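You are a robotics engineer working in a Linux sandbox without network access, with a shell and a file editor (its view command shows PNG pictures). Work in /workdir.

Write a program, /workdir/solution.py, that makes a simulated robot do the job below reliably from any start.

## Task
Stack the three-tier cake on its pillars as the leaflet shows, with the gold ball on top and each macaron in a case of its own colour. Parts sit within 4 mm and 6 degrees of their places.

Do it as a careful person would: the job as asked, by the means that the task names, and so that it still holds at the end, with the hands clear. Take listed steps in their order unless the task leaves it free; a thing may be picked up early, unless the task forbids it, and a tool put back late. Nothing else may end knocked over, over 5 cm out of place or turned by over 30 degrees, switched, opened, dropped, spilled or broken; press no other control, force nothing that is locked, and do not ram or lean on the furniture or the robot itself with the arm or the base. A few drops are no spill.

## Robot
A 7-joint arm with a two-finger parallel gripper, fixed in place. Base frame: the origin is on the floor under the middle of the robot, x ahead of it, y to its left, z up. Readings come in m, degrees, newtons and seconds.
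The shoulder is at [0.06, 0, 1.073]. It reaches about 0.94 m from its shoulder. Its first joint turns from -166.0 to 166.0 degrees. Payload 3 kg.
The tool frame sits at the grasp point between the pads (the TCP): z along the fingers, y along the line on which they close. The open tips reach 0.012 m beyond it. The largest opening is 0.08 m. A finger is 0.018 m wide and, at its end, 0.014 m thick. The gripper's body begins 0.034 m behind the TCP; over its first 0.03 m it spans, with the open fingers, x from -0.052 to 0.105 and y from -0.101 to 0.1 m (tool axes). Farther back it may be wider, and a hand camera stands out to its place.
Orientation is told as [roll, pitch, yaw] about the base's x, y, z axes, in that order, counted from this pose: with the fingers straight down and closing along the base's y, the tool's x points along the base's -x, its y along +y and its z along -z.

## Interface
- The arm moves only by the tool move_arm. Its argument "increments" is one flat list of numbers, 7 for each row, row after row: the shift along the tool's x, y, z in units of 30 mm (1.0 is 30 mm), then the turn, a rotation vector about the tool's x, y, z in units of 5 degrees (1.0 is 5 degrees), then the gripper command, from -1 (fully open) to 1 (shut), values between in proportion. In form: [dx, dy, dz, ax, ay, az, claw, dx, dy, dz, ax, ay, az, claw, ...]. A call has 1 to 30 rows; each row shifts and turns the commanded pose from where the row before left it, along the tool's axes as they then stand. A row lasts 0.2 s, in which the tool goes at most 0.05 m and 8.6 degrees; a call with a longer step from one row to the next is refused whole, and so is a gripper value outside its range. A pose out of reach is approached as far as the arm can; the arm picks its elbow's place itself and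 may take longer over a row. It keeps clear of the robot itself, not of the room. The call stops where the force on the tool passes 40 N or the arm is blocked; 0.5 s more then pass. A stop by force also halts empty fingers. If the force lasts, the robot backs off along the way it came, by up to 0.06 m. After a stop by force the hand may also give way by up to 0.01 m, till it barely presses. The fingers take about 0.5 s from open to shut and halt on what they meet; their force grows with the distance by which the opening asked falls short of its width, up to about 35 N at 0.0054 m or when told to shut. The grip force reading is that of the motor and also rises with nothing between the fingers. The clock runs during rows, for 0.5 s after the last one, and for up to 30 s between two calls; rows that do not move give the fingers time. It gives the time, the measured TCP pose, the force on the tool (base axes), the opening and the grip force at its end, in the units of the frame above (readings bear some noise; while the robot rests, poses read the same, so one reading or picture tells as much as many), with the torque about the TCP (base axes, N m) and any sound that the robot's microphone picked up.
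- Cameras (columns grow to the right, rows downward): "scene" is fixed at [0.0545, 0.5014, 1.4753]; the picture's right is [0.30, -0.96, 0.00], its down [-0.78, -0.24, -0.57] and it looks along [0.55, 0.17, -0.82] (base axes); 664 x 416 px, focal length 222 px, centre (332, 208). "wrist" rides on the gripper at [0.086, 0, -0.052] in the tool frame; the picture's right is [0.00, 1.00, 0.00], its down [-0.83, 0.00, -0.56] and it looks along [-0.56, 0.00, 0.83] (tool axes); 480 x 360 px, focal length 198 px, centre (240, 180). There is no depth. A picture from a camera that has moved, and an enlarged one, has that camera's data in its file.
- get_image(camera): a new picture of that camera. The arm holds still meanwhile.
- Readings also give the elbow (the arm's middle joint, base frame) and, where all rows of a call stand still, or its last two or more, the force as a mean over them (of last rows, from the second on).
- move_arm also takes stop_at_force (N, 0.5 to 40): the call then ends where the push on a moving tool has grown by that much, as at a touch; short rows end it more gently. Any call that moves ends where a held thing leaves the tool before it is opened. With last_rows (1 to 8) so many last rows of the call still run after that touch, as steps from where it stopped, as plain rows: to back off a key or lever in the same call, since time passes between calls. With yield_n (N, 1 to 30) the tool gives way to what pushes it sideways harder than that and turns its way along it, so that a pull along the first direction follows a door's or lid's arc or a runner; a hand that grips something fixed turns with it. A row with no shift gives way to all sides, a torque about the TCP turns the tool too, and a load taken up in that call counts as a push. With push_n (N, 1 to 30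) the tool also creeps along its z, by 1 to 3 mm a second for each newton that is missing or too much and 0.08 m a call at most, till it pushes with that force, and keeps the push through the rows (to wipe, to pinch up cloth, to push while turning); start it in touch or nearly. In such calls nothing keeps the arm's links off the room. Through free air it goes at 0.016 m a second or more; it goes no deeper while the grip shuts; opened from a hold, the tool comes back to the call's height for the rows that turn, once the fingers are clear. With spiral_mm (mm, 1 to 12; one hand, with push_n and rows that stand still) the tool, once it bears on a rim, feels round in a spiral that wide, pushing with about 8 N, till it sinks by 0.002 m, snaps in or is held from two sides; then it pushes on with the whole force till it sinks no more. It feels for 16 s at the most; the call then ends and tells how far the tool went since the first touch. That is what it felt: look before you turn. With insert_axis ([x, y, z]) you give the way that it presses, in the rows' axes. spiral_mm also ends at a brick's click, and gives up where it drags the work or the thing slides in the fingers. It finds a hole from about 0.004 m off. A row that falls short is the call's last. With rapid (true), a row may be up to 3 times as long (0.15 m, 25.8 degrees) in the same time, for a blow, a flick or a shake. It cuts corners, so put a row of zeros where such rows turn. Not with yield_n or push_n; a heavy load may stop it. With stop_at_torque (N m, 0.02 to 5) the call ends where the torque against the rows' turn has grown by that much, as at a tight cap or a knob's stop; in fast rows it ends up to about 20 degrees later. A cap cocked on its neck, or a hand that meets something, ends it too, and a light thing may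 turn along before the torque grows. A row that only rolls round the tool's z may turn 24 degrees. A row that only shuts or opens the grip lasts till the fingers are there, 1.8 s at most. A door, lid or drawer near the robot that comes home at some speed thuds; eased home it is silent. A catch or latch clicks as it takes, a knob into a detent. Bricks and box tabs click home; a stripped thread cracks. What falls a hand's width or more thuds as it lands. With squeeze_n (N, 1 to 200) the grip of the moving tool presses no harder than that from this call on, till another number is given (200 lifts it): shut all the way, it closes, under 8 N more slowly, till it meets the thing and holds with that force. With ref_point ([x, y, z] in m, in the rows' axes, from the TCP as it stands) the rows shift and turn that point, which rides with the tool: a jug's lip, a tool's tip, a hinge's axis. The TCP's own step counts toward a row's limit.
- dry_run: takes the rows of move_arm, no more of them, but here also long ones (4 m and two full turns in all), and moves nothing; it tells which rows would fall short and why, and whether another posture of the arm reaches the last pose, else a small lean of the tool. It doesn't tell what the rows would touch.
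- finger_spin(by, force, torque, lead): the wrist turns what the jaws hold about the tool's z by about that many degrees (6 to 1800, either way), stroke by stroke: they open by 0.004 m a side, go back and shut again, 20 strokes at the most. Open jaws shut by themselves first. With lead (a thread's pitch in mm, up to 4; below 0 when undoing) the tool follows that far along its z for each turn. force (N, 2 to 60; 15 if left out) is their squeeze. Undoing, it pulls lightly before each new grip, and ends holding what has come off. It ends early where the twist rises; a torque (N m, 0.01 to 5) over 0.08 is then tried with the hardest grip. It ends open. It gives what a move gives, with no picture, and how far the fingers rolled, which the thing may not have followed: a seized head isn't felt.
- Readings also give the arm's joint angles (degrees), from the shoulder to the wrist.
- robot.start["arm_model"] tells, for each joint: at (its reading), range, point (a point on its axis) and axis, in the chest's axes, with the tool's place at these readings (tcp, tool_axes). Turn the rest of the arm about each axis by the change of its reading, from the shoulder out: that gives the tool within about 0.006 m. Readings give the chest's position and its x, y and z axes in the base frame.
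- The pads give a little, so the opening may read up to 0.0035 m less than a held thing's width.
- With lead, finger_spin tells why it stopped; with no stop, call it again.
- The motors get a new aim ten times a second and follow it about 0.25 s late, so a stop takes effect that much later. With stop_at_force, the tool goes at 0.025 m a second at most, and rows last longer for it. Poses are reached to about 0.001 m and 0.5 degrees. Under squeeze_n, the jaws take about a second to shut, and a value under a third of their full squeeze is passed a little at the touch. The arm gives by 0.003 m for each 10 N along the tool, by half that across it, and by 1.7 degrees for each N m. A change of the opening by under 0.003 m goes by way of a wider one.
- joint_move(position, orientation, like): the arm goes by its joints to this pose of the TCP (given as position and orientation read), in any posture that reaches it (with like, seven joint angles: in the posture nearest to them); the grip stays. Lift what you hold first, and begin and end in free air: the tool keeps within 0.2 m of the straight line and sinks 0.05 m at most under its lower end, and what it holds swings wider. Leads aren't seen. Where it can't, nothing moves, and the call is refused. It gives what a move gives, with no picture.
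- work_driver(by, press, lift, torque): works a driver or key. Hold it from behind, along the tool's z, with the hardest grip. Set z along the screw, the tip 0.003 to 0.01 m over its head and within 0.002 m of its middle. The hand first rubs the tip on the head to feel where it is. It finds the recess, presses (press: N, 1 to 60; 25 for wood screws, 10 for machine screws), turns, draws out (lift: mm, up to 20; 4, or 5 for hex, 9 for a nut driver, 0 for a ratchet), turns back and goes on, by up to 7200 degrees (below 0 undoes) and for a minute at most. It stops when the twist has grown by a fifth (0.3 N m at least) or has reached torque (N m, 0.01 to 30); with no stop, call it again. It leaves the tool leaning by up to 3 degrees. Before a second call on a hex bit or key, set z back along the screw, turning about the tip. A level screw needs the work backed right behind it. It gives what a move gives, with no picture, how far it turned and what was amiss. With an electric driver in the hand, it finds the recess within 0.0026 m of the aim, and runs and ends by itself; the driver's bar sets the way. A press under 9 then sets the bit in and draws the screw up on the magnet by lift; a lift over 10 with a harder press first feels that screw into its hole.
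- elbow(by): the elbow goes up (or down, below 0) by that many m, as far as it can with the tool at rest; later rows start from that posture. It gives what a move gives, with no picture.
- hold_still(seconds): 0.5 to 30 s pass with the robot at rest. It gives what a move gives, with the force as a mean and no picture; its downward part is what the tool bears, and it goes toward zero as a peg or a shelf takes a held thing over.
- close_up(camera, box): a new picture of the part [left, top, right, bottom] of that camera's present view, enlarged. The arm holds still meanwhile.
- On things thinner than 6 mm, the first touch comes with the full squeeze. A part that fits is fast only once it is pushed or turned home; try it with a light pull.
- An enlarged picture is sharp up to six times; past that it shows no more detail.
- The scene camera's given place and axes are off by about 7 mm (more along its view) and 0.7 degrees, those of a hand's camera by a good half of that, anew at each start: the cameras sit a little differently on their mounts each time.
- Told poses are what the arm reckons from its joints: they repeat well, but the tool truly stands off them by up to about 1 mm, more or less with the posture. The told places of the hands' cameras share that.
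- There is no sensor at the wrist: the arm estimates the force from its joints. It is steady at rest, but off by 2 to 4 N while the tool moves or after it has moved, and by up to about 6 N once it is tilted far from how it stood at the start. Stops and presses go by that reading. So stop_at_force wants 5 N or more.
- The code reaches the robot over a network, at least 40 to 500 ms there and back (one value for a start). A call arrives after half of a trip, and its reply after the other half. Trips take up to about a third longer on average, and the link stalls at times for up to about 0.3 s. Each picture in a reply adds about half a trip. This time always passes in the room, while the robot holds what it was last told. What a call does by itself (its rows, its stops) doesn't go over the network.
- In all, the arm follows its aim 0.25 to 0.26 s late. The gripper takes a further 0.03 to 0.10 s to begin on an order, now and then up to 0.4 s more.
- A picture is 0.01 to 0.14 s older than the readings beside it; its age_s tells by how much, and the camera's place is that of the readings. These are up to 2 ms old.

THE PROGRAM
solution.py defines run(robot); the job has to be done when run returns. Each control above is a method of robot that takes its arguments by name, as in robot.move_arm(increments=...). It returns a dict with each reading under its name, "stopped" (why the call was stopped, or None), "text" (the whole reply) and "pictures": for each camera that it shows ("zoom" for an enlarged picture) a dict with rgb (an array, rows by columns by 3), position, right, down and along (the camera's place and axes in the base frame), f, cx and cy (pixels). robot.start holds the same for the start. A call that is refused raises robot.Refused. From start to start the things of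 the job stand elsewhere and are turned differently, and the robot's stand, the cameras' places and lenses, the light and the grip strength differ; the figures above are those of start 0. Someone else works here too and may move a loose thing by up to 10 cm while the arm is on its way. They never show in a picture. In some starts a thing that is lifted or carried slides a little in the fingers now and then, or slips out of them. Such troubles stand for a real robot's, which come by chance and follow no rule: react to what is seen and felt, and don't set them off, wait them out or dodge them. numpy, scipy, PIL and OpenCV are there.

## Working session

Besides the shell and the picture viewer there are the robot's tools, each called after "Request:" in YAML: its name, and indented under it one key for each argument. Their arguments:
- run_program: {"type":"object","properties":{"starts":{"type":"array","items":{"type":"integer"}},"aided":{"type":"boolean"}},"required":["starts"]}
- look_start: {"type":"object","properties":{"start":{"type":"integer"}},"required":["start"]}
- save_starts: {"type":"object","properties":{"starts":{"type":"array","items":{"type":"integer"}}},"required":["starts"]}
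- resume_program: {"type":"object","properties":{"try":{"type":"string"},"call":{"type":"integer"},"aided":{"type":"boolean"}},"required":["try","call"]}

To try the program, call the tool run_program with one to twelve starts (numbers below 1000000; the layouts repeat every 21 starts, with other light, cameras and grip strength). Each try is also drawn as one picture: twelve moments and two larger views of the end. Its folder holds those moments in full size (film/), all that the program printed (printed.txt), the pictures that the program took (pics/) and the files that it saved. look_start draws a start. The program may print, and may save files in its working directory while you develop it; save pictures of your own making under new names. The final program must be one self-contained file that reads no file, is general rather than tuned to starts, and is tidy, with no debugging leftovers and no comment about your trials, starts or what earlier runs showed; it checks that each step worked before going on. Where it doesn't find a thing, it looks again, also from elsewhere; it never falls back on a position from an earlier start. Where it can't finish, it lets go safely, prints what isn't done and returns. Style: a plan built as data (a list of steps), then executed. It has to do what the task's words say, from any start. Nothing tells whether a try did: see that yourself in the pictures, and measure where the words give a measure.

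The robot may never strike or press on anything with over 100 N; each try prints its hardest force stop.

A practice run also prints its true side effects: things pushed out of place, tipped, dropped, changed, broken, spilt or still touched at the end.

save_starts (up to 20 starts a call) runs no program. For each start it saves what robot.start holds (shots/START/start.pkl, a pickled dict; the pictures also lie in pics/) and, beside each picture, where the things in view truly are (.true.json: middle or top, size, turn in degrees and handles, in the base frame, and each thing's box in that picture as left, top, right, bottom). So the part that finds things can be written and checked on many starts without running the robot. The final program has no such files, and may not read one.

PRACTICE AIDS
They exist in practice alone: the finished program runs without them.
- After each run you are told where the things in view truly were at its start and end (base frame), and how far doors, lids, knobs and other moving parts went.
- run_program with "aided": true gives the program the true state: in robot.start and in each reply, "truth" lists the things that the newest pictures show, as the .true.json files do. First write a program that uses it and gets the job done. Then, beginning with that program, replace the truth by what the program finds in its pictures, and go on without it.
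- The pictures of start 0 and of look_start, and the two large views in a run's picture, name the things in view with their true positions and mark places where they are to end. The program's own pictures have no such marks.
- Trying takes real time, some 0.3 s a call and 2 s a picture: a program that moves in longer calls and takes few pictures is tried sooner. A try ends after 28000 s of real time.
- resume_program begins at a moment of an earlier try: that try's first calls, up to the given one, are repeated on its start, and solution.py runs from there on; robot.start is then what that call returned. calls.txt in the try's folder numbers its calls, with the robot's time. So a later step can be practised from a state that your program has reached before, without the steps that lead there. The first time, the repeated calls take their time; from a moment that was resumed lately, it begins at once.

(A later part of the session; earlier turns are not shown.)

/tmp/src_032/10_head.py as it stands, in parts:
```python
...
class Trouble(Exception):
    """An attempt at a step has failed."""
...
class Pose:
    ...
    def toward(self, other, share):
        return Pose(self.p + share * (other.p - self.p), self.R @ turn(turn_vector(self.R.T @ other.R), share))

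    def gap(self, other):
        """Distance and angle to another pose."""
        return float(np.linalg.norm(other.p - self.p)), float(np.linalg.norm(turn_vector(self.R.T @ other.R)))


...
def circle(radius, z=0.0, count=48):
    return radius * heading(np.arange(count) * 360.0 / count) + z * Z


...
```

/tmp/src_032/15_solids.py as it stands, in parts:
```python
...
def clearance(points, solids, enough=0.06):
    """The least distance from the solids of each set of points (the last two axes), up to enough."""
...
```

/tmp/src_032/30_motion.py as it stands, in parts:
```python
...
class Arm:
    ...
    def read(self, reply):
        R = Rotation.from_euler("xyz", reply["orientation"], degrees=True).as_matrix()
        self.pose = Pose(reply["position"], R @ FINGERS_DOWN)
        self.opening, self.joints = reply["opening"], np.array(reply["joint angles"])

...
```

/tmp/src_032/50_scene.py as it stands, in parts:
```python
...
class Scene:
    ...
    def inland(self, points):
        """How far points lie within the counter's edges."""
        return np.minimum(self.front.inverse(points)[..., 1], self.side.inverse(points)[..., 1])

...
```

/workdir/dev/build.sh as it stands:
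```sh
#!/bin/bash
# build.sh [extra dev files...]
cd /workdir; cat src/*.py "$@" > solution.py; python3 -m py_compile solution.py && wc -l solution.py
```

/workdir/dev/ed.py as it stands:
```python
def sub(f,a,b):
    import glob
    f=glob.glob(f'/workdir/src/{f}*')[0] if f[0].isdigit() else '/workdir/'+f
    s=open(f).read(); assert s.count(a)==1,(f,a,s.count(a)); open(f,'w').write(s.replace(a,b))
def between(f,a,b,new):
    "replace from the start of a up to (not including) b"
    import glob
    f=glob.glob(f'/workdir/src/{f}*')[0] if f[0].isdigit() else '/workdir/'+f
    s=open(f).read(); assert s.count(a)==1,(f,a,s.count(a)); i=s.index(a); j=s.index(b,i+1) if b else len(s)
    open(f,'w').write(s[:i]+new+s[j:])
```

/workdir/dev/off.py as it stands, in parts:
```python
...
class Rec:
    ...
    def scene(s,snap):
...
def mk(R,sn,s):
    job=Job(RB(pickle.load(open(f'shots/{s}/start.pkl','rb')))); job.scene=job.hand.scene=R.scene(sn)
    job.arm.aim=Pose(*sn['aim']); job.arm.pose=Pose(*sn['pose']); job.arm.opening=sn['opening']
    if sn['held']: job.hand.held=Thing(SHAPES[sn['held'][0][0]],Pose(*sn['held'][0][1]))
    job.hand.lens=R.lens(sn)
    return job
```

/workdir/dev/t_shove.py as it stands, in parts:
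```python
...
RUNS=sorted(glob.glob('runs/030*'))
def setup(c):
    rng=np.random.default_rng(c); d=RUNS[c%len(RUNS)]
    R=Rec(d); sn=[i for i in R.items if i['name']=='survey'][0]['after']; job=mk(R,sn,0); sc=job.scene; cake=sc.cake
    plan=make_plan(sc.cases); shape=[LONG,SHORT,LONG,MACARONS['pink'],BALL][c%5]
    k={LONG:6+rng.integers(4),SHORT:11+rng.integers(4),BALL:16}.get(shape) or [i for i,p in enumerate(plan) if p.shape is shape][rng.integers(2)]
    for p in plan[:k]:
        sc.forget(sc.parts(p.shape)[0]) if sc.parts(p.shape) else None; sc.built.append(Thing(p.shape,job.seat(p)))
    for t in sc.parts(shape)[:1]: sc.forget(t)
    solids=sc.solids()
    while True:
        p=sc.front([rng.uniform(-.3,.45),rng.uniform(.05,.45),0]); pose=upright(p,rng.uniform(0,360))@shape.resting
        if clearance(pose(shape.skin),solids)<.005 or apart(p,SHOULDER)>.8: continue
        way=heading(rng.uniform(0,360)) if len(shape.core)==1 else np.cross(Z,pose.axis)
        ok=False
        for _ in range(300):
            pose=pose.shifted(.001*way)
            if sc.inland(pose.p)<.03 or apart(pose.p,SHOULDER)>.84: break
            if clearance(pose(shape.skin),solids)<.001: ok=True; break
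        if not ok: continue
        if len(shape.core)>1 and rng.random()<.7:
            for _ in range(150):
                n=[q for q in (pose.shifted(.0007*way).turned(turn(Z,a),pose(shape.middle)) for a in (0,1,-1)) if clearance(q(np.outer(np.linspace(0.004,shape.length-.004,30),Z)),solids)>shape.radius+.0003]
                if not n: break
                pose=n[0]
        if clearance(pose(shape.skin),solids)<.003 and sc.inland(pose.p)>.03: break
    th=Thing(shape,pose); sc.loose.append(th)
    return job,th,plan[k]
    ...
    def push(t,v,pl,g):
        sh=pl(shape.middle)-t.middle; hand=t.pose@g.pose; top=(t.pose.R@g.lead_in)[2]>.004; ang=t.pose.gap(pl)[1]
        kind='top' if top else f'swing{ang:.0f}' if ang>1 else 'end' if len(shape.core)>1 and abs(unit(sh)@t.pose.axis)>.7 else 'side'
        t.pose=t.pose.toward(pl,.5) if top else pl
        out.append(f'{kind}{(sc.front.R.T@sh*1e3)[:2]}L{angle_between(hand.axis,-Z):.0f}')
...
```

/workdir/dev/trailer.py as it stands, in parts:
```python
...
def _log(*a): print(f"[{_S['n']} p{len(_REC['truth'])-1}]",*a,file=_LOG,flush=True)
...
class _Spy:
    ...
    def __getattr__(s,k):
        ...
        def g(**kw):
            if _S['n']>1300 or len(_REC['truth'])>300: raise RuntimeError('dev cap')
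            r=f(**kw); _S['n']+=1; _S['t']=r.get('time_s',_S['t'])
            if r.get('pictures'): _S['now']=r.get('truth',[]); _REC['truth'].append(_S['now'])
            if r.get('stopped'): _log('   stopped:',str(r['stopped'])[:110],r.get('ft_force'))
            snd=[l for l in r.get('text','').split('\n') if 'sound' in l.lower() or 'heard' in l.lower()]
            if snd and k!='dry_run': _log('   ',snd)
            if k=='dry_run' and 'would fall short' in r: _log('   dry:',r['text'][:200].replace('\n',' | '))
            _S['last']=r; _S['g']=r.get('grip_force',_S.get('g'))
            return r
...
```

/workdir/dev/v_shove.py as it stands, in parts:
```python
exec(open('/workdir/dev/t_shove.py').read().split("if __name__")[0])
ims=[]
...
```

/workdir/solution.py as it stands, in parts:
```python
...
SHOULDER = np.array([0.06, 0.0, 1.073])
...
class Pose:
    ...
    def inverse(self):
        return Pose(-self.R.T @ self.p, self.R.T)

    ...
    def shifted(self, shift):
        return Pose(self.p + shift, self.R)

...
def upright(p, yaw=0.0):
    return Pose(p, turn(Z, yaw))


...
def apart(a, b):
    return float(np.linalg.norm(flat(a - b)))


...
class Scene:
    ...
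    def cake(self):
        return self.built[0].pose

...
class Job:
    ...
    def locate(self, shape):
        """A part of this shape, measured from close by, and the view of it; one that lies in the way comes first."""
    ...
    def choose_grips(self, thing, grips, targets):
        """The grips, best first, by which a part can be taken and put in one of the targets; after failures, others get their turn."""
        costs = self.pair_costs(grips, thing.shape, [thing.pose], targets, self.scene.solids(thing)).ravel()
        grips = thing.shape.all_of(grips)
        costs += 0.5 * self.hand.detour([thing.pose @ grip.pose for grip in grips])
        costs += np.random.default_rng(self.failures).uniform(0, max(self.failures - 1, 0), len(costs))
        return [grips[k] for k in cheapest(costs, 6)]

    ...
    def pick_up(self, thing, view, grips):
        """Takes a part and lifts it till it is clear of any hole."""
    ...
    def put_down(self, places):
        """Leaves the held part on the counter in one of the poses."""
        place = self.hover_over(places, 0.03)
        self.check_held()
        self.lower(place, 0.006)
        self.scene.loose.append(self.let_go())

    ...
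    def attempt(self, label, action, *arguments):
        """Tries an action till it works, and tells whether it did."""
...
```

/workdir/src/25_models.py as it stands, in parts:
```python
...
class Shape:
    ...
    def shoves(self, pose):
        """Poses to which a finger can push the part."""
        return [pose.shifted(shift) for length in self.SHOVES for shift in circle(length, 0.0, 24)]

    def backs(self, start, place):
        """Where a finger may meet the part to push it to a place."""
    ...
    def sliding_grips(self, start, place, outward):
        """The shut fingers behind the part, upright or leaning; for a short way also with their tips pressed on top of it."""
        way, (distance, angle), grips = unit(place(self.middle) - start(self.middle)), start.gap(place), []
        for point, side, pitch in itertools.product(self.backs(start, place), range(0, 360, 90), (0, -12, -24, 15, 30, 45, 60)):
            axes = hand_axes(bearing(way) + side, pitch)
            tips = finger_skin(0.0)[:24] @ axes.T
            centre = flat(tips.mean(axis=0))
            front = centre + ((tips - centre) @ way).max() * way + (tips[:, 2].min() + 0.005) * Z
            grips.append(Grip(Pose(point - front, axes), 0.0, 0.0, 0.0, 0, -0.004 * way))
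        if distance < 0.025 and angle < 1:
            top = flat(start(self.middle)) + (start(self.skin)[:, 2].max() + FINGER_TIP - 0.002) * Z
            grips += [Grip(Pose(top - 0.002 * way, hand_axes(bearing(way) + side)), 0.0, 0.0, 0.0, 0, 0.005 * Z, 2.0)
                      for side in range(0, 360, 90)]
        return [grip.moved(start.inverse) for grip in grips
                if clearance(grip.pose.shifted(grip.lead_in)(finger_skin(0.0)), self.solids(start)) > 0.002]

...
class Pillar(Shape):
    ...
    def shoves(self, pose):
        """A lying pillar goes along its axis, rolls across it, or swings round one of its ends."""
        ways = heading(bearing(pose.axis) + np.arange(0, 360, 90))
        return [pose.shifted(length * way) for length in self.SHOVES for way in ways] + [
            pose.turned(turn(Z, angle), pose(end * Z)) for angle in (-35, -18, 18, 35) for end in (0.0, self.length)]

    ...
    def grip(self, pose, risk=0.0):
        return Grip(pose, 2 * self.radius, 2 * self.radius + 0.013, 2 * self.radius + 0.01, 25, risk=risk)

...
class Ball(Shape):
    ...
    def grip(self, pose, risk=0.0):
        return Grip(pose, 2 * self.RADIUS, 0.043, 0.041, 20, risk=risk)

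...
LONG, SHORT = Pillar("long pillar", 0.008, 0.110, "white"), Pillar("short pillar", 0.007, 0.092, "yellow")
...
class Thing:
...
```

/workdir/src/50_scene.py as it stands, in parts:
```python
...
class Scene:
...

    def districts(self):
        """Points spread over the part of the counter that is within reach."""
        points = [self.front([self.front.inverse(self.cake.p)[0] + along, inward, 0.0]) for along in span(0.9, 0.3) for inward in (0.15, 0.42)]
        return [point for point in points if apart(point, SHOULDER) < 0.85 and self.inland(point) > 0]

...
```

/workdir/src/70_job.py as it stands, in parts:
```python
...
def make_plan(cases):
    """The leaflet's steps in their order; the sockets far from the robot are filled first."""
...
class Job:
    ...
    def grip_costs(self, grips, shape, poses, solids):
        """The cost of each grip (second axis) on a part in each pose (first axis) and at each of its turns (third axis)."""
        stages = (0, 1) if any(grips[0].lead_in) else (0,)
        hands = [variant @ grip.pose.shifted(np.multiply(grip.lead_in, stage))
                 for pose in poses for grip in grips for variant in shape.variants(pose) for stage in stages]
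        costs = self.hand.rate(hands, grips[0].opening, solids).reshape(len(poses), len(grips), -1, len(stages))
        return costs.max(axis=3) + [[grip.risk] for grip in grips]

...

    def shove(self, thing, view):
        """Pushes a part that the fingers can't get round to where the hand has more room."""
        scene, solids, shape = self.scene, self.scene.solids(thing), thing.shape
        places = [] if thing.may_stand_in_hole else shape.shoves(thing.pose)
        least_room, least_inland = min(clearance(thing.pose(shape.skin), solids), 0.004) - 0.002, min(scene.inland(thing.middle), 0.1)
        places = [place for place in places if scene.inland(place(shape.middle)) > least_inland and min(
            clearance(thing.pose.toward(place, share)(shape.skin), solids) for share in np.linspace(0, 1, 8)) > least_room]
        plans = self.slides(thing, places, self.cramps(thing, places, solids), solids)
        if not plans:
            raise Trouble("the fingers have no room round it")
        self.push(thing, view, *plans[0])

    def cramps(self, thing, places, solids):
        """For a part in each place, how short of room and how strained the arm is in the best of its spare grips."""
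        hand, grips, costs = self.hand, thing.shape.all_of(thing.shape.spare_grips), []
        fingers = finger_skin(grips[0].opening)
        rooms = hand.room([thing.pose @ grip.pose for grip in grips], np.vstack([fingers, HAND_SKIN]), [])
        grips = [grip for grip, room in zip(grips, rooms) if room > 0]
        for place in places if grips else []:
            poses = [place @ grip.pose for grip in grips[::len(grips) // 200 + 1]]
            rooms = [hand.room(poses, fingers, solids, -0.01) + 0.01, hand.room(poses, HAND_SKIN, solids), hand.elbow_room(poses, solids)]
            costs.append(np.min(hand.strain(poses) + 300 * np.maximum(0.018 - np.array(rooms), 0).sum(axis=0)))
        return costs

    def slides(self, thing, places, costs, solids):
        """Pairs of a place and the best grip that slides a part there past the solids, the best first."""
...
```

```bash
cd /workdir; python3 - <<'E'
exec(open('/workdir/dev/ed.py').read())
sub('25','''                      for side in range(0, 360, 90)]
        return [grip.moved''','''                      for side in range(0, 360, 15)]
        return [grip.moved''')
sub('70','''        plans = self.slides(thing, places, self.cramps(thing, places, solids), solids)
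''','''        now, *cramps = self.cramps(thing, [thing.pose] + places, solids)
        plans = self.slides(thing, places, [cramp if cramp < now - 0.1 else np.inf for cramp in cramps], solids)
''')
sub('70','''        grips = [grip for grip, room in zip(grips, rooms) if room > 0]
        for place in places if grips else []:
''','''        grips = [grips[k] for k in np.flatnonzero(rooms >= min(rooms.max(), 0.0))]
        for place in places:
''')
s=open('/workdir/dev/t_shove.py').read()
s=s.replace("def setup(c):\n","""def setup(c):
    if c>=1000:
        R=Rec('runs/031_start84'); sn=[i for i in R.items if i['name']=='choose_grips'][2*(c-1000)]['before']; job=mk(R,sn,0)
        return job,[t for t in job.scene.loose if t.shape is LONG][0],make_plan(job.scene.cases)[8]
""")
open('/workdir/dev/t_shove.py','w').write(s)
E
export OMP_NUM_THREADS=1; time timeout 500 python3 dev/t_shove.py 1000 1001 1002 1003 1004 1005 0 6 12 17 26 35 36 39 40 41 46 50 52 55 56 57 59 64 75 77 | cut -c1-250
```

```text
BAD 1000 long pillar at [211. 438.] dir 52 by leaflet: end[-24. -32.]L24 end[-12. -16.]L24 TROUBLE the fingers have no room round it [8s]
ok  1001 long pillar at [217. 446.] dir 54 by leaflet: end[-41. -57.]L24 top[-12. -16.]L0 grip relay grip [9s]
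BAD 1003 long pillar at [228. 459.] dir 58 by rack: TROUBLE the fingers have no room round it [2s]
ok  1002 long pillar at [222. 452.] dir 55 by leaflet: end[-40. -57.]L24 grip relay grip [4s]
BAD 1004 long pillar at [257. 501.] dir 63 by bottom tier: end[ 9. 18.]L24 TROUBLE the fingers have no room round it [4s]
BAD 1005 long pillar at [286. 547.] dir 68 by bottom tier: TROUBLE the fingers have no room round it [2s]
BAD 0 long pillar at [334. 245.] dir -6 by rack: TROUBLE the fingers have no room round it [2s]
ok  12 long pillar at [-198.  398.] dir 26 by leaflet: top[  9. -18.]L0 top[  9. -18.]L0 top[  9. -18.]L0 top[  9. -18.]L0 top[  9. -18.]L0 grip relay grip [11s]
ok  6 short pillar at [-226.  377.] dir -9 by leaflet: end[40. -6.]L45 top[ -3. -20.]L0 top[ -3. -20.]L0 side[-11. -69.]L12 grip relay grip [13s]
BAD 17 long pillar at [230. 517.] dir 58 by leaflet: TROUBLE the fingers have no room round it [2s]
ok  26 short pillar at [-106.   88.] dir -58 by bottom tier: end[-37.  60.]L30 end[-21.  34.]L0 grip [5s]
ok  36 short pillar at [  8. 356.] dir 9 by bottom tier: end[39.  6.]L30 grip [3s]
ok  35 long pillar at [ 36. 440.] dir 26 by leaflet: top[  9. -18.]L0 swing18[ 10. -14.]L24 grip relay grip [7s]
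BAD 40 long pillar at [149. 458.] dir 66 by leaflet: TROUBLE the fingers have no room round it [2s]
BAD 39 gold ball at [106. 403.] dir -81 by leaflet: TROUBLE the fingers have no room round it [5s]
ok  41 short pillar at [319. 238.] dir -17 by rack: top[ -6. -19.]L0 top[ -6. -19.]L0 grip [5s]
BAD 50 long pillar at [-252.  360.] dir 68 by leaflet: TROUBLE the fingers have no room round it [2s]
ok  46 short pillar at [-151.  157.] dir 89 by bottom tier: end[ -1. -40.]L30 grip relay grip [5s]
BAD 52 long pillar at [-298.  219.] dir 58 by middle tier: TROUBLE the fingers have no room round it [2s]
BAD 56 short pillar at [-279.  398.] dir 1 by leaflet: TROUBLE the fingers have no room round it [2s]
ok  55 long pillar at [129. 279.] dir -71 by bottom tier: top[-6. 19.]L0 top[-6. 19.]L0 grip relay grip [7s]
ok  57 long pillar at [ 42. 345.] dir -12 by bottom tier: end[ 68. -15.]L15 grip relay grip [5s]
ok  59 gold ball at [273. 212.] dir 1 by rack: top[ 10. -17.]L0 grip relay grip [7s]
BAD 64 gold ball at [ 66. 332.] dir -68 by bottom tier: TROUBLE the fingers have no room round it [8s]
BAD 77 long pillar at [227. 247.] dir 1 by rack: TROUBLE the fingers have no room round it [2s]
BAD 75 long pillar at [319. 370.] dir 9 by rack: top[-3. 20.]L0 top[20.  3.]L0 top[-20.  -3.]L0 top[20.  3.]L0 top[-20.  -3.]L0 top[20.  3.]L0 top[-20.  -3.]L0 top[20.  3.]L0 top[-20.  -3.]L0 top[20.  3.]L0 top[-20.  -3.]L0 top[20.  3.]L0 TROUBLE the
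real	1m25.288s
user	2m25.682s
sys	0m6.295s
```

```bash
cd /workdir; python3 - <<'E'
exec(open('/workdir/dev/ed.py').read())
between('70','''    def shove(self, thing, view):''','''    def cramps(''','''    def shove(self, thing, view):
        """Searches for a few pushes after which the fingers can get round a part, and makes the first."""
        shape, solids, seen = thing.shape, self.scene.solids(thing), [thing.pose]
        branches = [] if thing.may_stand_in_hole else [(0.0, thing.pose, [])]
        while branches and len(seen) < 150:
            _, pose, pushes = branches.pop(0)
            if pushes and np.isfinite(self.grip_costs(shape.spare_grips, shape, [pose], solids)).any():
                return self.push(thing, view, *pushes[0])
            part = Thing(shape, pose)
            places = [place for place in shape.shoves(pose) if self.scene.can_shove(part, place, solids)
                      and not any(np.all(np.less(place.gap(other), (0.008, 8))) for other in seen)]
            plans = self.slides(part, places, np.zeros(len(places)), solids)
            seen += [place for place, _ in plans]
            branches += [(cramp + len(pushes) + grip.risk / 2, place, pushes + [(place, grip)])
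                         for (place, grip), cramp in zip(plans, self.cramps(part, [place for place, _ in plans], solids))]
            branches.sort(key=lambda branch: branch[0])
        raise Trouble("the fingers have no room round it")

''')
sub('50','''    def districts(self):''','''    def can_shove(self, thing, place, solids):
        """Whether a part gets to a place without coming nearer to the solids or the counter's edges than is safe, or than it is."""
        room = clearance(np.array([thing.pose.toward(place, share)(thing.shape.skin) for share in np.linspace(0, 1, 8)]), solids)
        return room.min() > min(room[0], 0.004) - 0.002 and self.inland(place(thing.shape.middle)) > min(self.inland(thing.middle), 0.1)

    def districts(self):''')
sub('25','''circle(length, 0.0, 24)]

    def backs''','''circle(length, 0.0, 12)]

    def backs''')
E
export OMP_NUM_THREADS=1; time timeout 550 python3 dev/t_shove.py 1000 1001 1002 1003 1004 1005 0 6 12 17 26 35 36 39 40 41 46 50 52 55 56 57 59 64 75 77 | cut -c1-250
```

```text
ok  1001 long pillar at [217. 446.] dir 54 by leaflet: end[-24. -32.]L24 end[-12. -16.]L24 grip relay grip [11s]
ok  1002 long pillar at [222. 452.] dir 55 by leaflet: end[-40. -57.]L24 grip relay grip [5s]
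ok  1000 long pillar at [211. 438.] dir 52 by leaflet: end[-24. -32.]L24 end[-12. -16.]L24 top[-12. -16.]L0 top[-12. -16.]L0 grip relay grip [17s]
BAD 1003 long pillar at [228. 459.] dir 58 by rack: TROUBLE the fingers have no room round it [6s]
BAD 1005 long pillar at [286. 547.] dir 68 by bottom tier: TROUBLE the fingers have no room round it [3s]
BAD 0 long pillar at [334. 245.] dir -6 by rack: TROUBLE the fingers have no room round it [2s]
BAD 1004 long pillar at [257. 501.] dir 63 by bottom tier: TROUBLE the fingers have no room round it [13s]
ok  6 short pillar at [-226.  377.] dir -9 by leaflet: end[40. -6.]L45 top[ -3. -20.]L0 top[ -3. -20.]L0 side[-11. -69.]L12 grip relay grip [23s]
ok  12 long pillar at [-198.  398.] dir 26 by leaflet: top[  9. -18.]L0 top[  9. -18.]L0 top[  9. -18.]L0 top[  9. -18.]L0 top[  9. -18.]L0 grip relay grip [20s]
BAD 17 long pillar at [230. 517.] dir 58 by leaflet: TROUBLE the fingers have no room round it [1s]
ok  26 short pillar at [-106.   88.] dir -58 by bottom tier: end[-37.  60.]L30 end[-37.  60.]L0 grip [8s]
ok  35 long pillar at [ 36. 440.] dir 26 by leaflet: top[  9. -18.]L0 swing18[ 10. -14.]L24 grip relay grip [7s]
BAD 39 gold ball at [106. 403.] dir -81 by leaflet: TROUBLE the fingers have no room round it [3s]
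ok  36 short pillar at [  8. 356.] dir 9 by bottom tier: end[39.  6.]L30 grip [4s]
BAD 40 long pillar at [149. 458.] dir 66 by leaflet: TROUBLE the fingers have no room round it [3s]
ok  41 short pillar at [319. 238.] dir -17 by rack: top[ -6. -19.]L0 top[ -6. -19.]L0 grip [5s]
ok  46 short pillar at [-151.  157.] dir 89 by bottom tier: end[ -1. -40.]L30 grip relay grip [5s]
BAD 50 long pillar at [-252.  360.] dir 68 by leaflet: TROUBLE the fingers have no room round it [2s]
BAD 52 long pillar at [-298.  219.] dir 58 by middle tier: TROUBLE the fingers have no room round it [2s]
BAD 56 short pillar at [-279.  398.] dir 1 by leaflet: TROUBLE the fingers have no room round it [5s]
ok  55 long pillar at [129. 279.] dir -71 by bottom tier: top[-6. 19.]L0 top[-6. 19.]L0 grip relay grip [10s]
ok  57 long pillar at [ 42. 345.] dir -12 by bottom tier: end[ 68. -15.]L15 grip relay grip [4s]
ok  59 gold ball at [273. 212.] dir 1 by rack: top[  5. -19.]L0 grip relay grip [5s]
BAD 64 gold ball at [ 66. 332.] dir -68 by bottom tier: TROUBLE the fingers have no room round it [7s]
BAD 77 long pillar at [227. 247.] dir 1 by rack: TROUBLE the fingers have no room round it [2s]
ok  75 long pillar at [319. 370.] dir 9 by rack: top[-3. 20.]L0 top[-20.  -3.]L0 top[-20.  -3.]L0 top[-3. 20.]L0 top[-20.  -3.]L0 top[-3. 20.]L0 grip relay grip [29s]
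real	1m56.455s
user	3m6.250s
sys	0m17.998s
```

```bash
cd /workdir; cat > dev/x_wedge.py <<'E'

_resumed=_run
def _run(robot):
    if robot.start['time_s']>5: return _resumed(robot)
    job=Job(robot); job.attempt('survey',job.survey); sc=job.scene; arm=job.arm; plan=make_plan(sc.cases)
    rng=np.random.default_rng(int(abs(sc.cake.p[0])*1e5)); shape=LONG
    kinds=['leaflet','leaflet','board','rack']; kind=kinds[rng.integers(4)]
    thing,view=job.locate(shape); solids=sc.solids(thing)
    found=[]
    for kind in [kind,'leaflet','board','rack']:
        wall={'leaflet':sc.fixtures,'board':sc.built[0].solids,'rack':sc.racked[0].solids}[kind]
        for _ in range(1500):
            p=sc.front([rng.uniform(-.3,.45),rng.uniform(.08,.45),0]); pose=upright(p,rng.uniform(0,360))@shape.resting
            if clearance(pose(shape.skin),solids+sc.covered)<.025 or apart(p,SHOULDER)>.75: continue
            way=np.cross(Z,pose.axis); ds=np.arange(.02,.13,.001)
            line_=pose(np.outer(np.linspace(.004,.106,20),Z))+ds[:,None,None]*way
            r=clearance(line_,solids+sc.covered)-.008; k=np.argmax(r<.002)
            if r[k]>=.002 or clearance(line_[k],wall)>.0105 or clearance(line_[k][5:15],wall)>.017: continue
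            end=pose.shifted(ds[k]*way); part=Thing(shape,pose)
            pl=[x for x in job.slides(part,[end],[0.],solids) if x[1].risk<1]
            gr=pl and job.choose_grips(thing,shape.grips,[pose])
            if gr: found=[pose,end,gr]; break
        if found: break
    if not found: return print('no setup')
    pose,end,gr=found
    def lay():
        if not job.hand.held: job.pick_up(thing,view,gr)
        job.put_down([pose])
        t,v=job.locate(shape); e=t.pose.shifted(end(shape.middle)-t.middle)
        job.push(t,v,*job.slides(t,[e],[0.],sc.solids(t))[0])
    job.ATTEMPTS=1
    if not job.attempt('lay',lay): return
    _log('WEDGED',kind,sc.front.inverse(end(shape.middle))*1e3); job.ATTEMPTS=3; n0=_S['n']
    print(kind,job.attempt(plan[6].label,job.do,plan[6]),_S['n']-n0)
E
dev/build.sh dev/trailer.py /tmp/x_res.py dev/x_wedge.py; sed -i "s/if _S\['n'\]>1300/if _S['n']>380/" solution.py
```

```text
2545 solution.py
```

Request:
run_program:
  starts: [0,1,2,4,5,7,9,12]
  aided: true

```text
start 0: the program ran to its end; ended at 284 s after 175 calls; force stops 0; side effects: none; picture: runs/033_start0/film.png
truly, at the start (base frame, m): middle tier middle [0.128, 0.736, 0.774], turned -84.0 degrees; top tier middle [0.028, 0.561, 0.77], turned -46.0 degrees; long pillar middle [0.562, 0.398, 0.801], turned 130.0 degrees; long pillar middle [0.592, 0.363, 0.801], turned 130.0 degrees; long pillar middle [0.621, 0.327, 0.801], turned 130.0 degrees; long pillar middle [0.65, 0.292, 0.801], turned 130.0 degrees; short pillar middle [0.521, 0.363, 0.792], turned 130.0 degrees; short pillar middle [0.55, 0.328, 0.792], turned 130.0 degrees; short pillar middle [0.58, 0.293, 0.792], turned 130.0 degrees; short pillar middle [0.609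, 0.257, 0.792], turned 130.0 degrees; chocolate ball middle [0.614, 0.144, 0.754], turned -108.0 degrees; teal macaron middle [0.689, 0.448, 0.752], turned 0.0 degrees; yellow macaron middle [0.441, 0.227, 0.757], turned -146.0 degrees; pink macaron middle [0.554, -0.008, 0.752], turned -42.0 degrees; teal macaron middle [0.458, 0.058, 0.752], turned -159.0 degrees; yellow macaron middle [0.77, 0.293, 0.752], turned -140.0 degrees
truly, at the end (base frame, m): middle tier middle [0.128, 0.736, 0.774], turned -84.0 degrees; top tier middle [0.028, 0.561, 0.77], turned -46.0 degrees; long pillar middle [0.325, 0.485, 0.807], turned -88.0 degrees; teal macaron middle [0.689, 0.448, 0.752], turned 0.0 degrees; yellow macaron middle [0.441, 0.227, 0.757], turned -146.0 degrees; teal macaron middle [0.458, 0.058, 0.752], turned -159.0 degrees; bottom tier middle [0.325, 0.438, 0.776], turned -45.0 degrees; cake leaflet middle [0.542, 0.681, 0.873], turned -43.0 degrees; macaron slate middle [0.484, 0.173, 0.742], turned -45.0 degrees
board True 79

start 1: the program ran to its end; ended at 310 s after 139 calls; force stops 0; side effects: none; picture: runs/033_start1/film.png
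truly, at the start (base frame, m): middle tier middle [0.231, 0.713, 0.774], turned -134.0 degrees; top tier middle [0.031, 0.678, 0.77], turned 35.0 degrees; long pillar middle [0.689, 0.469, 0.801], turned 125.0 degrees; long pillar middle [0.716, 0.432, 0.801], turned 125.0 degrees; long pillar middle [0.743, 0.394, 0.801], turned 125.0 degrees; long pillar middle [0.769, 0.356, 0.801], turned 125.0 degrees; short pillar middle [0.645, 0.438, 0.792], turned 125.0 degrees; short pillar middle [0.672, 0.4, 0.792], turned 125.0 degrees; short pillar middle [0.698, 0.363, 0.792], turned 125.0 degrees; short pillar middle [0.725, 0.325, 0.792], turned 125.0 degrees; chocolate ball middle [0.632, 0.083, 0.751], turned -80.0 degrees; teal macaron middle [0.503, 0.309, 0.757], turned 110.0 degrees; yellow macaron middle [0.75, 0.177, 0.752], turned -171.0 degrees; pink macaron middle [0.477, 0.244, 0.757], turned -133.0 degrees; teal macaron middle [0.39, 0.222, 0.755], turned 160.0 degrees; yellow macaron middle [0.537, 0.057, 0.752], turned 105.0 degrees
truly, at the end (base frame, m): middle tier middle [0.231, 0.713, 0.774], turned -134.0 degrees; top tier middle [0.031, 0.678, 0.77], turned 35.0 degrees; long pillar middle [0.553, 0.461, 0.748], turned -140.0 degrees; long pillar middle [0.716, 0.432, 0.801], turned 125.0 degrees; long pillar middle [0.743, 0.394, 0.801], turned 125.0 degrees; long pillar middle [0.769, 0.356, 0.801], turned 125.0 degrees; short pillar middle [0.645, 0.438, 0.792], turned 125.0 degrees; short pillar middle [0.672, 0.4, 0.792], turned 125.0 degrees; short pillar middle [0.698, 0.363, 0.792], turned 125.0 degrees; short pillar middle [0.725, 0.325, 0.792], turned 125.0 degrees; teal macaron middle [0.503, 0.309, 0.757], turned 110.0 degrees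; pink macaron middle [0.477, 0.244, 0.757], turned -133.0 degrees; teal macaron middle [0.39, 0.222, 0.755], turned 160.0 degrees; yellow macaron middle [0.537, 0.057, 0.752], turned 105.0 degrees; pink macaron middle [0.446, 0.159, 0.754], turned -143.0 degrees; pillar block middle [0.72, 0.378, 0.755], turned -55.0 degrees
long pillar 1 into the bottom tier: the fingers have no room round it
long pillar 1 into the bottom tier: the fingers have no room round it
long pillar 1 into the bottom tier: the fingers have no room round it
board False 49

start 2: the program ran to its end; ended at 208 s after 99 calls; force stops 0; side effects: none; picture: runs/033_start2/film.png
truly, at the start (base frame, m): middle tier middle [0.093, 0.749, 0.774], turned -140.0 degrees; top tier middle [-0.018, 0.598, 0.77], turned -64.0 degrees; long pillar middle [0.499, 0.445, 0.801], turned 135.0 degrees; long pillar middle [0.531, 0.412, 0.801], turned 135.0 degrees; long pillar middle [0.564, 0.38, 0.801], turned 135.0 degrees; long pillar middle [0.596, 0.347, 0.801], turned 135.0 degrees; short pillar middle [0.46, 0.407, 0.792], turned 135.0 degrees; short pillar middle [0.493, 0.374, 0.792], turned 135.0 degrees; short pillar middle [0.525, 0.342, 0.792], turned 135.0 degrees; short pillar middle [0.558, 0.309, 0.792], turned 135.0 degrees; chocolate ball middle [0.414, 0.384, 0.751], turned -91.0 degrees; teal macaron middle [0.335, 0.21, 0.755], turned -54.0 degrees; yellow macaron middle [0.419, 0.165, 0.757], turned 92.0 degrees; pink macaron middle [0.55, 0.152, 0.752], turned -131.0 degrees; teal macaron middle [0.515, 0.267, 0.753], turned 34.0 degrees; yellow macaron middle [0.694, 0.437, 0.752], turned 78.0 degrees
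truly, at the end (base frame, m): middle tier middle [0.093, 0.749, 0.774], turned -140.0 degrees; top tier middle [-0.018, 0.598, 0.77], turned -64.0 degrees; long pillar middle [0.056, 0.546, 0.748], turned 154.0 degrees; long pillar middle [0.531, 0.412, 0.801], turned 135.0 degrees; long pillar middle [0.564, 0.38, 0.801], turned 135.0 degrees; long pillar middle [0.596, 0.347, 0.801], turned 135.0 degrees; short pillar middle [0.46, 0.407, 0.792], turned 135.0 degrees; short pillar middle [0.493, 0.374, 0.792], turned 135.0 degrees; short pillar middle [0.525, 0.342, 0.792], turned 135.0 degrees; short pillar middle [0.558, 0.309, 0.792], turned 135.0 degrees; chocolate ball middle [0.414, 0.384, 0.751], turned -91.0 degrees; teal macaron middle [0.335, 0.21, 0.755], turned -54.0 degrees; yellow macaron middle [0.419, 0.165, 0.757], turned 92.0 degrees; pink macaron middle [0.55, 0.152, 0.752], turned -131.0 degrees; teal macaron middle [0.515, 0.267, 0.753], turned 34.0 degrees; yellow macaron middle [0.694, 0.437, 0.752], turned 78.0 degrees
Traceback (most recent call last):
  File "solution.py", line 2488, in run
    try: _run(_Spy(robot))
         ~~~~^^^^^^^^^^^^^
  File "solution.py", line 2543, in _run
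    if not job.attempt('lay',lay): return
           ~~~~~~~~~~~^^^^^^^^^^^
  File "solution.py", line 2359, in attempt
    action(*arguments)
    ~~~~~~^^^^^^^^^^^^
  File "solution.py", line 2541, in lay
    job.push(t,v,*job.slides(t,[e],[0.],sc.solids(t))[0])
                  ~~~~~~~~~~~~~~~~~~~~~~~~~~~~~~~~~~~^^^
IndexError: list index out of range

start 4: the program ran to its end; ended at 310 s after 183 calls; force stops 0; side effects: none; picture: runs/033_start4/film.png
truly, at the start (base frame, m): middle tier middle [0.25, 0.693, 0.774], turned -46.0 degrees; top tier middle [0.101, 0.586, 0.77], turned 83.0 degrees; long pillar middle [0.706, 0.395, 0.801], turned 160.0 degrees; long pillar middle [0.749, 0.38, 0.801], turned 160.0 degrees; long pillar middle [0.792, 0.364, 0.801], turned 160.0 degrees; long pillar middle [0.835, 0.348, 0.801], turned 160.0 degrees; short pillar middle [0.687, 0.345, 0.792], turned 160.0 degrees; short pillar middle [0.73, 0.329, 0.792], turned 160.0 degrees; short pillar middle [0.773, 0.313, 0.792], turned 160.0 degrees; short pillar middle [0.816, 0.297, 0.792], turned 160.0 degrees; chocolate ball middle [0.601, 0.148, 0.756], turned 93.0 degrees; teal macaron middle [0.707, 0.008, 0.752], turned 79.0 degrees; yellow macaron middle [0.464, 0.172, 0.756], turned 55.0 degrees; pink macaron middle [0.662, 0.188, 0.754], turned 63.0 degrees; teal macaron middle [0.58, 0.206, 0.757], turned -34.0 degrees; yellow macaron middle [0.597, 0.017, 0.755], turned -140.0 degrees
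truly, at the end (base frame, m): middle tier middle [0.25, 0.693, 0.774], turned -46.0 degrees; top tier middle [0.101, 0.586, 0.77], turned 83.0 degrees; long pillar middle [0.432, 0.45, 0.807], turned -10.0 degrees; long pillar middle [0.749, 0.38, 0.801], turned 160.0 degrees; long pillar middle [0.792, 0.364, 0.801], turned 160.0 degrees; long pillar middle [0.835, 0.348, 0.801], turned 160.0 degrees; short pillar middle [0.687, 0.345, 0.792], turned 160.0 degrees; short pillar middle [0.73, 0.329, 0.792], turned 160.0 degrees; short pillar middle [0.773, 0.313, 0.792], turned 160.0 degrees; short pillar middle [0.816, 0.297, 0.792], turned 160.0 degrees; chocolate ball middle [0.601, 0.148, 0.756], turned 93.0 degrees; teal macaron middle [0.707, 0.008, 0.752], turned 79.0 degrees; yellow macaron middle [0.464, 0.172, 0.756], turned 55.0 degrees; pink macaron middle [0.662, 0.188, 0.754], turned 63.0 degrees; teal macaron middle [0.58, 0.206, 0.757], turned -34.0 degrees; yellow macaron middle [0.597, 0.017, 0.755], turned -140.0 degrees
board True 75

start 5: the program ran to its end; ended at 208 s after 127 calls; force stops 0; side effects: none; picture: runs/033_start5/film.png
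truly, at the start (base frame, m): middle tier middle [0.139, 0.72, 0.774], turned -39.0 degrees; top tier middle [0.006, 0.588, 0.77], turned 12.0 degrees; long pillar middle [0.569, 0.374, 0.801], turned 135.0 degrees; long pillar middle [0.602, 0.342, 0.801], turned 135.0 degrees; long pillar middle [0.634, 0.309, 0.801], turned 135.0 degrees; long pillar middle [0.667, 0.276, 0.801], turned 135.0 degrees; short pillar middle [0.531, 0.336, 0.792], turned 135.0 degrees; short pillar middle [0.564, 0.303, 0.792], turned 135.0 degrees; short pillar middle [0.596, 0.271, 0.792], turned 135.0 degrees; short pillar middle [0.629, 0.238, 0.792], turned 135.0 degrees; chocolate ball middle [0.582, 0.224, 0.751], turned 10.0 degrees; teal macaron middle [0.75, 0.399, 0.752], turned 50.0 degrees; yellow macaron middle [0.36, 0.214, 0.755], turned 143.0 degrees; pink macaron middle [0.741, 0.165, 0.752], turned 39.0 degrees; teal macaron middle [0.437, 0.272, 0.757], turned 97.0 degrees; yellow macaron middle [0.803, 0.346, 0.752], turned -111.0 degrees
truly, at the end (base frame, m): middle tier middle [0.139, 0.72, 0.774], turned -39.0 degrees; top tier middle [0.006, 0.588, 0.77], turned 12.0 degrees; long pillar middle [0.325, 0.485, 0.807], turned -81.0 degrees; long pillar middle [0.602, 0.342, 0.801], turned 135.0 degrees; long pillar middle [0.634, 0.309, 0.801], turned 135.0 degrees; long pillar middle [0.667, 0.276, 0.801], turned 135.0 degrees; short pillar middle [0.531, 0.336, 0.792], turned 135.0 degrees; short pillar middle [0.564, 0.303, 0.792], turned 135.0 degrees; short pillar middle [0.596, 0.271, 0.792], turned 135.0 degrees; short pillar middle [0.629, 0.238, 0.792], turned 135.0 degrees; chocolate ball middle [0.582, 0.224, 0.751], turned 10.0 degrees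; teal macaron middle [0.75, 0.399, 0.752], turned 50.0 degrees; yellow macaron middle [0.36, 0.214, 0.755], turned 143.0 degrees; pink macaron middle [0.741, 0.165, 0.752], turned 39.0 degrees; teal macaron middle [0.437, 0.272, 0.757], turned 97.0 degrees; yellow macaron middle [0.803, 0.346, 0.752], turned -111.0 degrees
leaflet True 35

start 7: the program ran to its end; ended at 99 s after 56 calls; force stops 0; side effects: none; picture: runs/033_start7/film.png
truly, at the start (base frame, m): middle tier middle [0.273, 0.677, 0.774], turned 49.0 degrees; top tier middle [0.159, 0.53, 0.77], turned -18.0 degrees; long pillar middle [0.661, 0.36, 0.801], turned 138.0 degrees; long pillar middle [0.695, 0.329, 0.801], turned 138.0 degrees; long pillar middle [0.729, 0.298, 0.801], turned 138.0 degrees; long pillar middle [0.763, 0.268, 0.801], turned 138.0 degrees; short pillar middle [0.625, 0.321, 0.792], turned 138.0 degrees; short pillar middle [0.659, 0.29, 0.792], turned 138.0 degrees; short pillar middle [0.693, 0.259, 0.792], turned 138.0 degrees; short pillar middle [0.727, 0.228, 0.792], turned 138.0 degrees; chocolate ball middle [0.807, 0.439, 0.751], turned 26.0 degrees; teal macaron middle [0.549, 0.107, 0.757], turned 160.0 degrees; yellow macaron middle [0.562, 0.231, 0.757], turned 63.0 degrees; pink macaron middle [0.891, 0.217, 0.752], turned -168.0 degrees; teal macaron middle [0.622, 0.158, 0.757], turned -32.0 degrees; yellow macaron middle [0.76, 0.058, 0.752], turned -143.0 degrees
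truly, at the end (base frame, m): middle tier middle [0.273, 0.677, 0.774], turned 49.0 degrees; top tier middle [0.159, 0.53, 0.77], turned -18.0 degrees; long pillar middle [0.661, 0.36, 0.801], turned 138.0 degrees; long pillar middle [0.695, 0.329, 0.801], turned 138.0 degrees; long pillar middle [0.729, 0.298, 0.801], turned 138.0 degrees; long pillar middle [0.763, 0.268, 0.801], turned 138.0 degrees; short pillar middle [0.625, 0.321, 0.792], turned 138.0 degrees; short pillar middle [0.659, 0.29, 0.792], turned 138.0 degrees; short pillar middle [0.693, 0.259, 0.792], turned 138.0 degrees; short pillar middle [0.727, 0.228, 0.792], turned 138.0 degrees; chocolate ball middle [0.807, 0.439, 0.751], turned 26.0 degrees; teal macaron middle [0.549, 0.107, 0.757], turned 160.0 degrees; yellow macaron middle [0.562, 0.231, 0.757], turned 63.0 degrees; pink macaron middle [0.891, 0.217, 0.752], turned -168.0 degrees; teal macaron middle [0.622, 0.158, 0.757], turned -32.0 degrees; yellow macaron middle [0.76, 0.058, 0.752], turned -143.0 degrees
no setup

start 9: the program ran to its end; ended at 254 s after 132 calls; force stops 0; side effects: none; picture: runs/033_start9/film.png
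truly, at the start (base frame, m): middle tier middle [0.173, 0.776, 0.774], turned -176.0 degrees; top tier middle [0.054, 0.591, 0.77], turned 45.0 degrees; long pillar middle [0.569, 0.445, 0.801], turned 135.0 degrees; long pillar middle [0.602, 0.412, 0.801], turned 135.0 degrees; long pillar middle [0.634, 0.38, 0.801], turned 135.0 degrees; long pillar middle [0.667, 0.347, 0.801], turned 135.0 degrees; short pillar middle [0.531, 0.407, 0.792], turned 135.0 degrees; short pillar middle [0.564, 0.374, 0.792], turned 135.0 degrees; short pillar middle [0.596, 0.342, 0.792], turned 135.0 degrees; short pillar middle [0.629, 0.309, 0.792], turned 135.0 degrees; chocolate ball middle [0.61, 0.239, 0.751], turned -168.0 degrees; teal macaron middle [0.462, 0.114, 0.752], turned -37.0 degrees; yellow macaron middle [0.396, 0.267, 0.757], turned 166.0 degrees; pink macaron middle [0.573, 0.136, 0.752], turned 96.0 degrees; teal macaron middle [0.429, 0.203, 0.754], turned -128.0 degrees; yellow macaron middle [0.652, 0.544, 0.752], turned -54.0 degrees
truly, at the end (base frame, m): middle tier middle [0.173, 0.776, 0.774], turned -176.0 degrees; top tier middle [0.054, 0.591, 0.77], turned 45.0 degrees; long pillar middle [0.325, 0.555, 0.807], turned 85.0 degrees; short pillar middle [0.531, 0.407, 0.792], turned 135.0 degrees; chocolate ball middle [0.61, 0.239, 0.751], turned -168.0 degrees; teal macaron middle [0.462, 0.114, 0.752], turned -37.0 degrees; yellow macaron middle [0.396, 0.267, 0.757], turned 166.0 degrees; pink macaron middle [0.573, 0.136, 0.752], turned 96.0 degrees; teal macaron middle [0.429, 0.203, 0.754], turned -128.0 degrees; pink macaron middle [0.485, 0.244, 0.757], turned -121.0 degrees; bottom tier middle [0.325, 0.509, 0.776], turned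 -45.0 degrees; cake leaflet middle [0.522, 0.785, 0.873], turned -40.0 degrees; pillar block middle [0.615, 0.361, 0.755], turned -45.0 degrees; macaron slate middle [0.485, 0.266, 0.742], turned -47.0 degrees
rack True 38

start 12: the program ran to its end; ended at 302 s after 156 calls; force stops 0; side effects: none; picture: runs/033_start12/film.png
truly, at the start (base frame, m): middle tier middle [0.301, 0.608, 0.774], turned -61.0 degrees; top tier middle [0.192, 0.44, 0.77], turned -15.0 degrees; long pillar middle [0.767, 0.301, 0.801], turned 145.0 degrees; long pillar middle [0.805, 0.275, 0.801], turned 145.0 degrees; long pillar middle [0.842, 0.248, 0.801], turned 145.0 degrees; long pillar middle [0.88, 0.222, 0.801], turned 145.0 degrees; short pillar middle [0.736, 0.257, 0.792], turned 145.0 degrees; short pillar middle [0.773, 0.231, 0.792], turned 145.0 degrees; short pillar middle [0.811, 0.204, 0.792], turned 145.0 degrees; short pillar middle [0.849, 0.178, 0.792], turned 145.0 degrees; chocolate ball middle [0.694, -0.098, 0.751], turned -9.0 degrees; teal macaron middle [0.504, 0.047, 0.756], turned -133.0 degrees; yellow macaron middle [0.562, 0.007, 0.757], turned 168.0 degrees; pink macaron middle [0.624, -0.033, 0.757], turned 12.0 degrees; teal macaron middle [0.831, 0.036, 0.752], turned 81.0 degrees; yellow macaron middle [0.563, 0.088, 0.757], turned -175.0 degrees
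truly, at the end (base frame, m): middle tier middle [0.301, 0.608, 0.774], turned -61.0 degrees; top tier middle [0.192, 0.44, 0.77], turned -15.0 degrees; long pillar middle [0.514, 0.297, 0.807], turned -66.0 degrees; long pillar middle [0.805, 0.275, 0.801], turned 145.0 degrees; long pillar middle [0.842, 0.248, 0.801], turned 145.0 degrees; short pillar middle [0.736, 0.257, 0.792], turned 145.0 degrees; short pillar middle [0.773, 0.231, 0.792], turned 145.0 degrees; short pillar middle [0.811, 0.204, 0.792], turned 145.0 degrees; short pillar middle [0.849, 0.178, 0.792], turned 145.0 degrees; chocolate ball middle [0.694, -0.098, 0.751], turned -9.0 degrees; teal macaron middle [0.504, 0.047, 0.756], turned -133.0 degrees; yellow macaron middle [0.562, 0.007, 0.757], turned 168.0 degrees; pink macaron middle [0.624, -0.033, 0.757], turned 12.0 degrees; teal macaron middle [0.831, 0.036, 0.752], turned 81.0 degrees; yellow macaron middle [0.563, 0.088, 0.757], turned -175.0 degrees; pink macaron middle [0.761, 0.104, 0.752], turned 130.0 degrees
board True 61
```

```bash
cd /workdir; for s in 0 1 4 5 9 12; do echo == $s; sed -n '/WEDGED/,$p' runs/033_start$s/log.txt | grep -E "WEDGED|push|TROUBLE|stopped|put_down|examine|inspect|choose_grips [1-9]" | cut -c1-170; done; sed -n '/WEDGED/,$p' runs/033_start1/log.txt | cut -c1-150 | head -22
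```

```text
== 0
[96 p24] WEDGED board [-144.1  253.     8. ]
[110 p27] push long pillar to [-132.1  323.1    8.6] got [-132.4  323.     9.5] [252.1 595.3 758. ] r 0.63 q [ 74. -15.  48. -37.] lean 15 (0.2)
[114 p29] choose_grips 6 [339.8 636.  754. ] r 0.69 q [66.  2. 41. 32.] lean 1 (0.5)
[133 p32]    stopped: stopped in row 8: the force on the tool changed by as much as was asked; the commanded pose now lies on the ro [-0.4, 1.6, -0.1]
[138 p32] put_down long pillar [626.5 112.6   8.1] (0.4)
[142 p34] choose_grips 1 [736.8 -80.2 756.8] r 0.68 q [  -9.    9.   80. -163.] lean 25 (0.1)
[175 p40] inspect 0.99 off seat [ 0.4 -0.4 -0.5] err [ 0.3  0.7 -0. ] tilt 0.3/0 (0.3)
== 1
[90 p24] WEDGED board [ 85.5 336.3   8. ]
[104 p27] push long pillar to [149.7 309.1   8.6] got [149.5 308.8   8.8] [523.5 519.6 758.3] r 0.70 q [47.  7. 64. 21.] lean 15 (0.2)
[118 p30] push long pillar to [152.2 326.8   8.3] got [151.9 327.1   8.7] [561.3 422.4 755.6] r 0.66 q [40. -0. 34. -8.] lean 0 (0.3)
[122 p32] TROUBLE Trouble the fingers have no room round it 
[129 p34] TROUBLE Trouble the fingers have no room round it 
[136 p36] TROUBLE Trouble the fingers have no room round it 
== 4
[108 p30] WEDGED board [-168.6  197.     8. ]
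[122 p33] push long pillar to [-167.1  266.9    8.4] got [-167.6  266.6    8.4] [311.  525.7 759.1] r 0.58 q [ 71. -32.  55. -36.] lean 30 (0.2)
[126 p35] choose_grips 6 [404.8 593.3 756.1] r 0.69 q [59.  5. 64. 16.] lean 16 (0.5)
[143 p38]    stopped: stopped in row 8: the force on the tool changed by as much as was asked; the commanded pose now lies on the ro [0.8, 0.5, 2.3]
[148 p38] put_down long pillar [-220.6   72.3    7.9] (0.3)
[152 p40] choose_grips 2 [156.7 446.  758.3] r 0.46 q [  85. -111.   38.  -19.] lean 44 (0.1)
[183 p46] inspect 0.98 off seat [ 0.2  0.4 -0.4] err [0.7 0.5 0.4] tilt 0.3/0 (0.3)
== 5
[92 p24] WEDGED leaflet [108.1 410.4   8. ]
[96 p26] choose_grips 1 [581.6 501.3 757.3] r 0.72 q [  39.   27.   62. -130.] lean 25 (0.1)
[118 p30]    stopped: stopped in row 12: the force on the tool changed by as much as was asked; the commanded pose now lies on the r [-0.2, -0.1, -0.3]
[127 p32] inspect 0.97 off seat [ 1.8  0.6 -0.3] err [0.2 2.5 0.6] tilt 1.8/0 (0.3)
== 9
[94 p24] WEDGED rack [422.6 262.1   8. ]
[99 p26] choose_grips 1 [647.5 219.9 757.8] r 0.63 q [ 21. 127.  22.  31.] lean 45 (0.1)
[132 p32] inspect 0.99 off seat [-0.6 -0.6  0.2] err [0.7 1.5 1.6] tilt 0.3/0 (0.3)
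== 12
[95 p24] WEDGED board [-184.   222.4    8. ]
[99 p26] choose_grips 6 [327.1 416.  754.3] r 0.49 q [57. -1. 18. 42.] lean 1 (0.4)
[121 p29] put_down long pillar [-453.2  162.7    8.2] (0.4)
[125 p31] choose_grips 1 [ 96.6 580.7 758.1] r 0.58 q [ 96. -59.  53. -37.] lean 44 (0.1)
[156 p37] inspect 0.97 off seat [0.4 0.4 0.2] err [ 0.4 -0.1  0.2] tilt 0.3/180 (0.2)
[90 p24] WEDGED board [ 85.5 336.3   8. ]
[90 p24] == long pillar 1 into the bottom tier 0
[94 p26] remeasure long pillar True [1.0, 1.0] err [-0.1  0.5  1.4] tilt 91.3/90 (0.1)
[94 p26] choose_grips 0  (0.1)
[94 p26] choose_grips 0  (0.5)
[98 p27] remeasure long pillar True [1.0, 1.0] err [-0.6  0.5  0.8] tilt 90.0/90 (0.1)
[104 p27] push long pillar to [149.7 309.1   8.6] got [149.5 308.8   8.8] [523.5 519.6 758.3] r 0.70 q [47.  7. 64. 21.] lean 15 (0.2)
[108 p29] remeasure long pillar True [1.0, 1.0] err [-0.8  1.4  1.1] tilt 90.9/90 (0.1)
[108 p29] choose_grips 0  (0.1)
[108 p29] choose_grips 0  (0.6)
[112 p30] remeasure long pillar True [1.0, 1.0] err [-0.7  1.5  0.8] tilt 90.1/90 (0.2)
[118 p30] push long pillar to [152.2 326.8   8.3] got [151.9 327.1   8.7] [561.3 422.4 755.6] r 0.66 q [40. -0. 34. -8.] lean 0 (0.3)
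[122 p32] remeasure long pillar True [1.0, 1.0] err [-0.2  1.3  0.9] tilt 90.2/90 (0.1)
[122 p32] choose_grips 0  (0.1)
[122 p32] choose_grips 0  (0.5)
[122 p32] TROUBLE Trouble the fingers have no room round it 
[125 p32] == long pillar 1 into the bottom tier 1
[129 p34] remeasure long pillar True [1.0, 1.0] err [-0.2  1.4  0.8] tilt 90.1/90 (0.1)
[129 p34] choose_grips 0  (0.1)
[129 p34] choose_grips 0  (0.5)
[129 p34] TROUBLE Trouble the fingers have no room round it 
[132 p34] == long pillar 1 into the bottom tier 2
```

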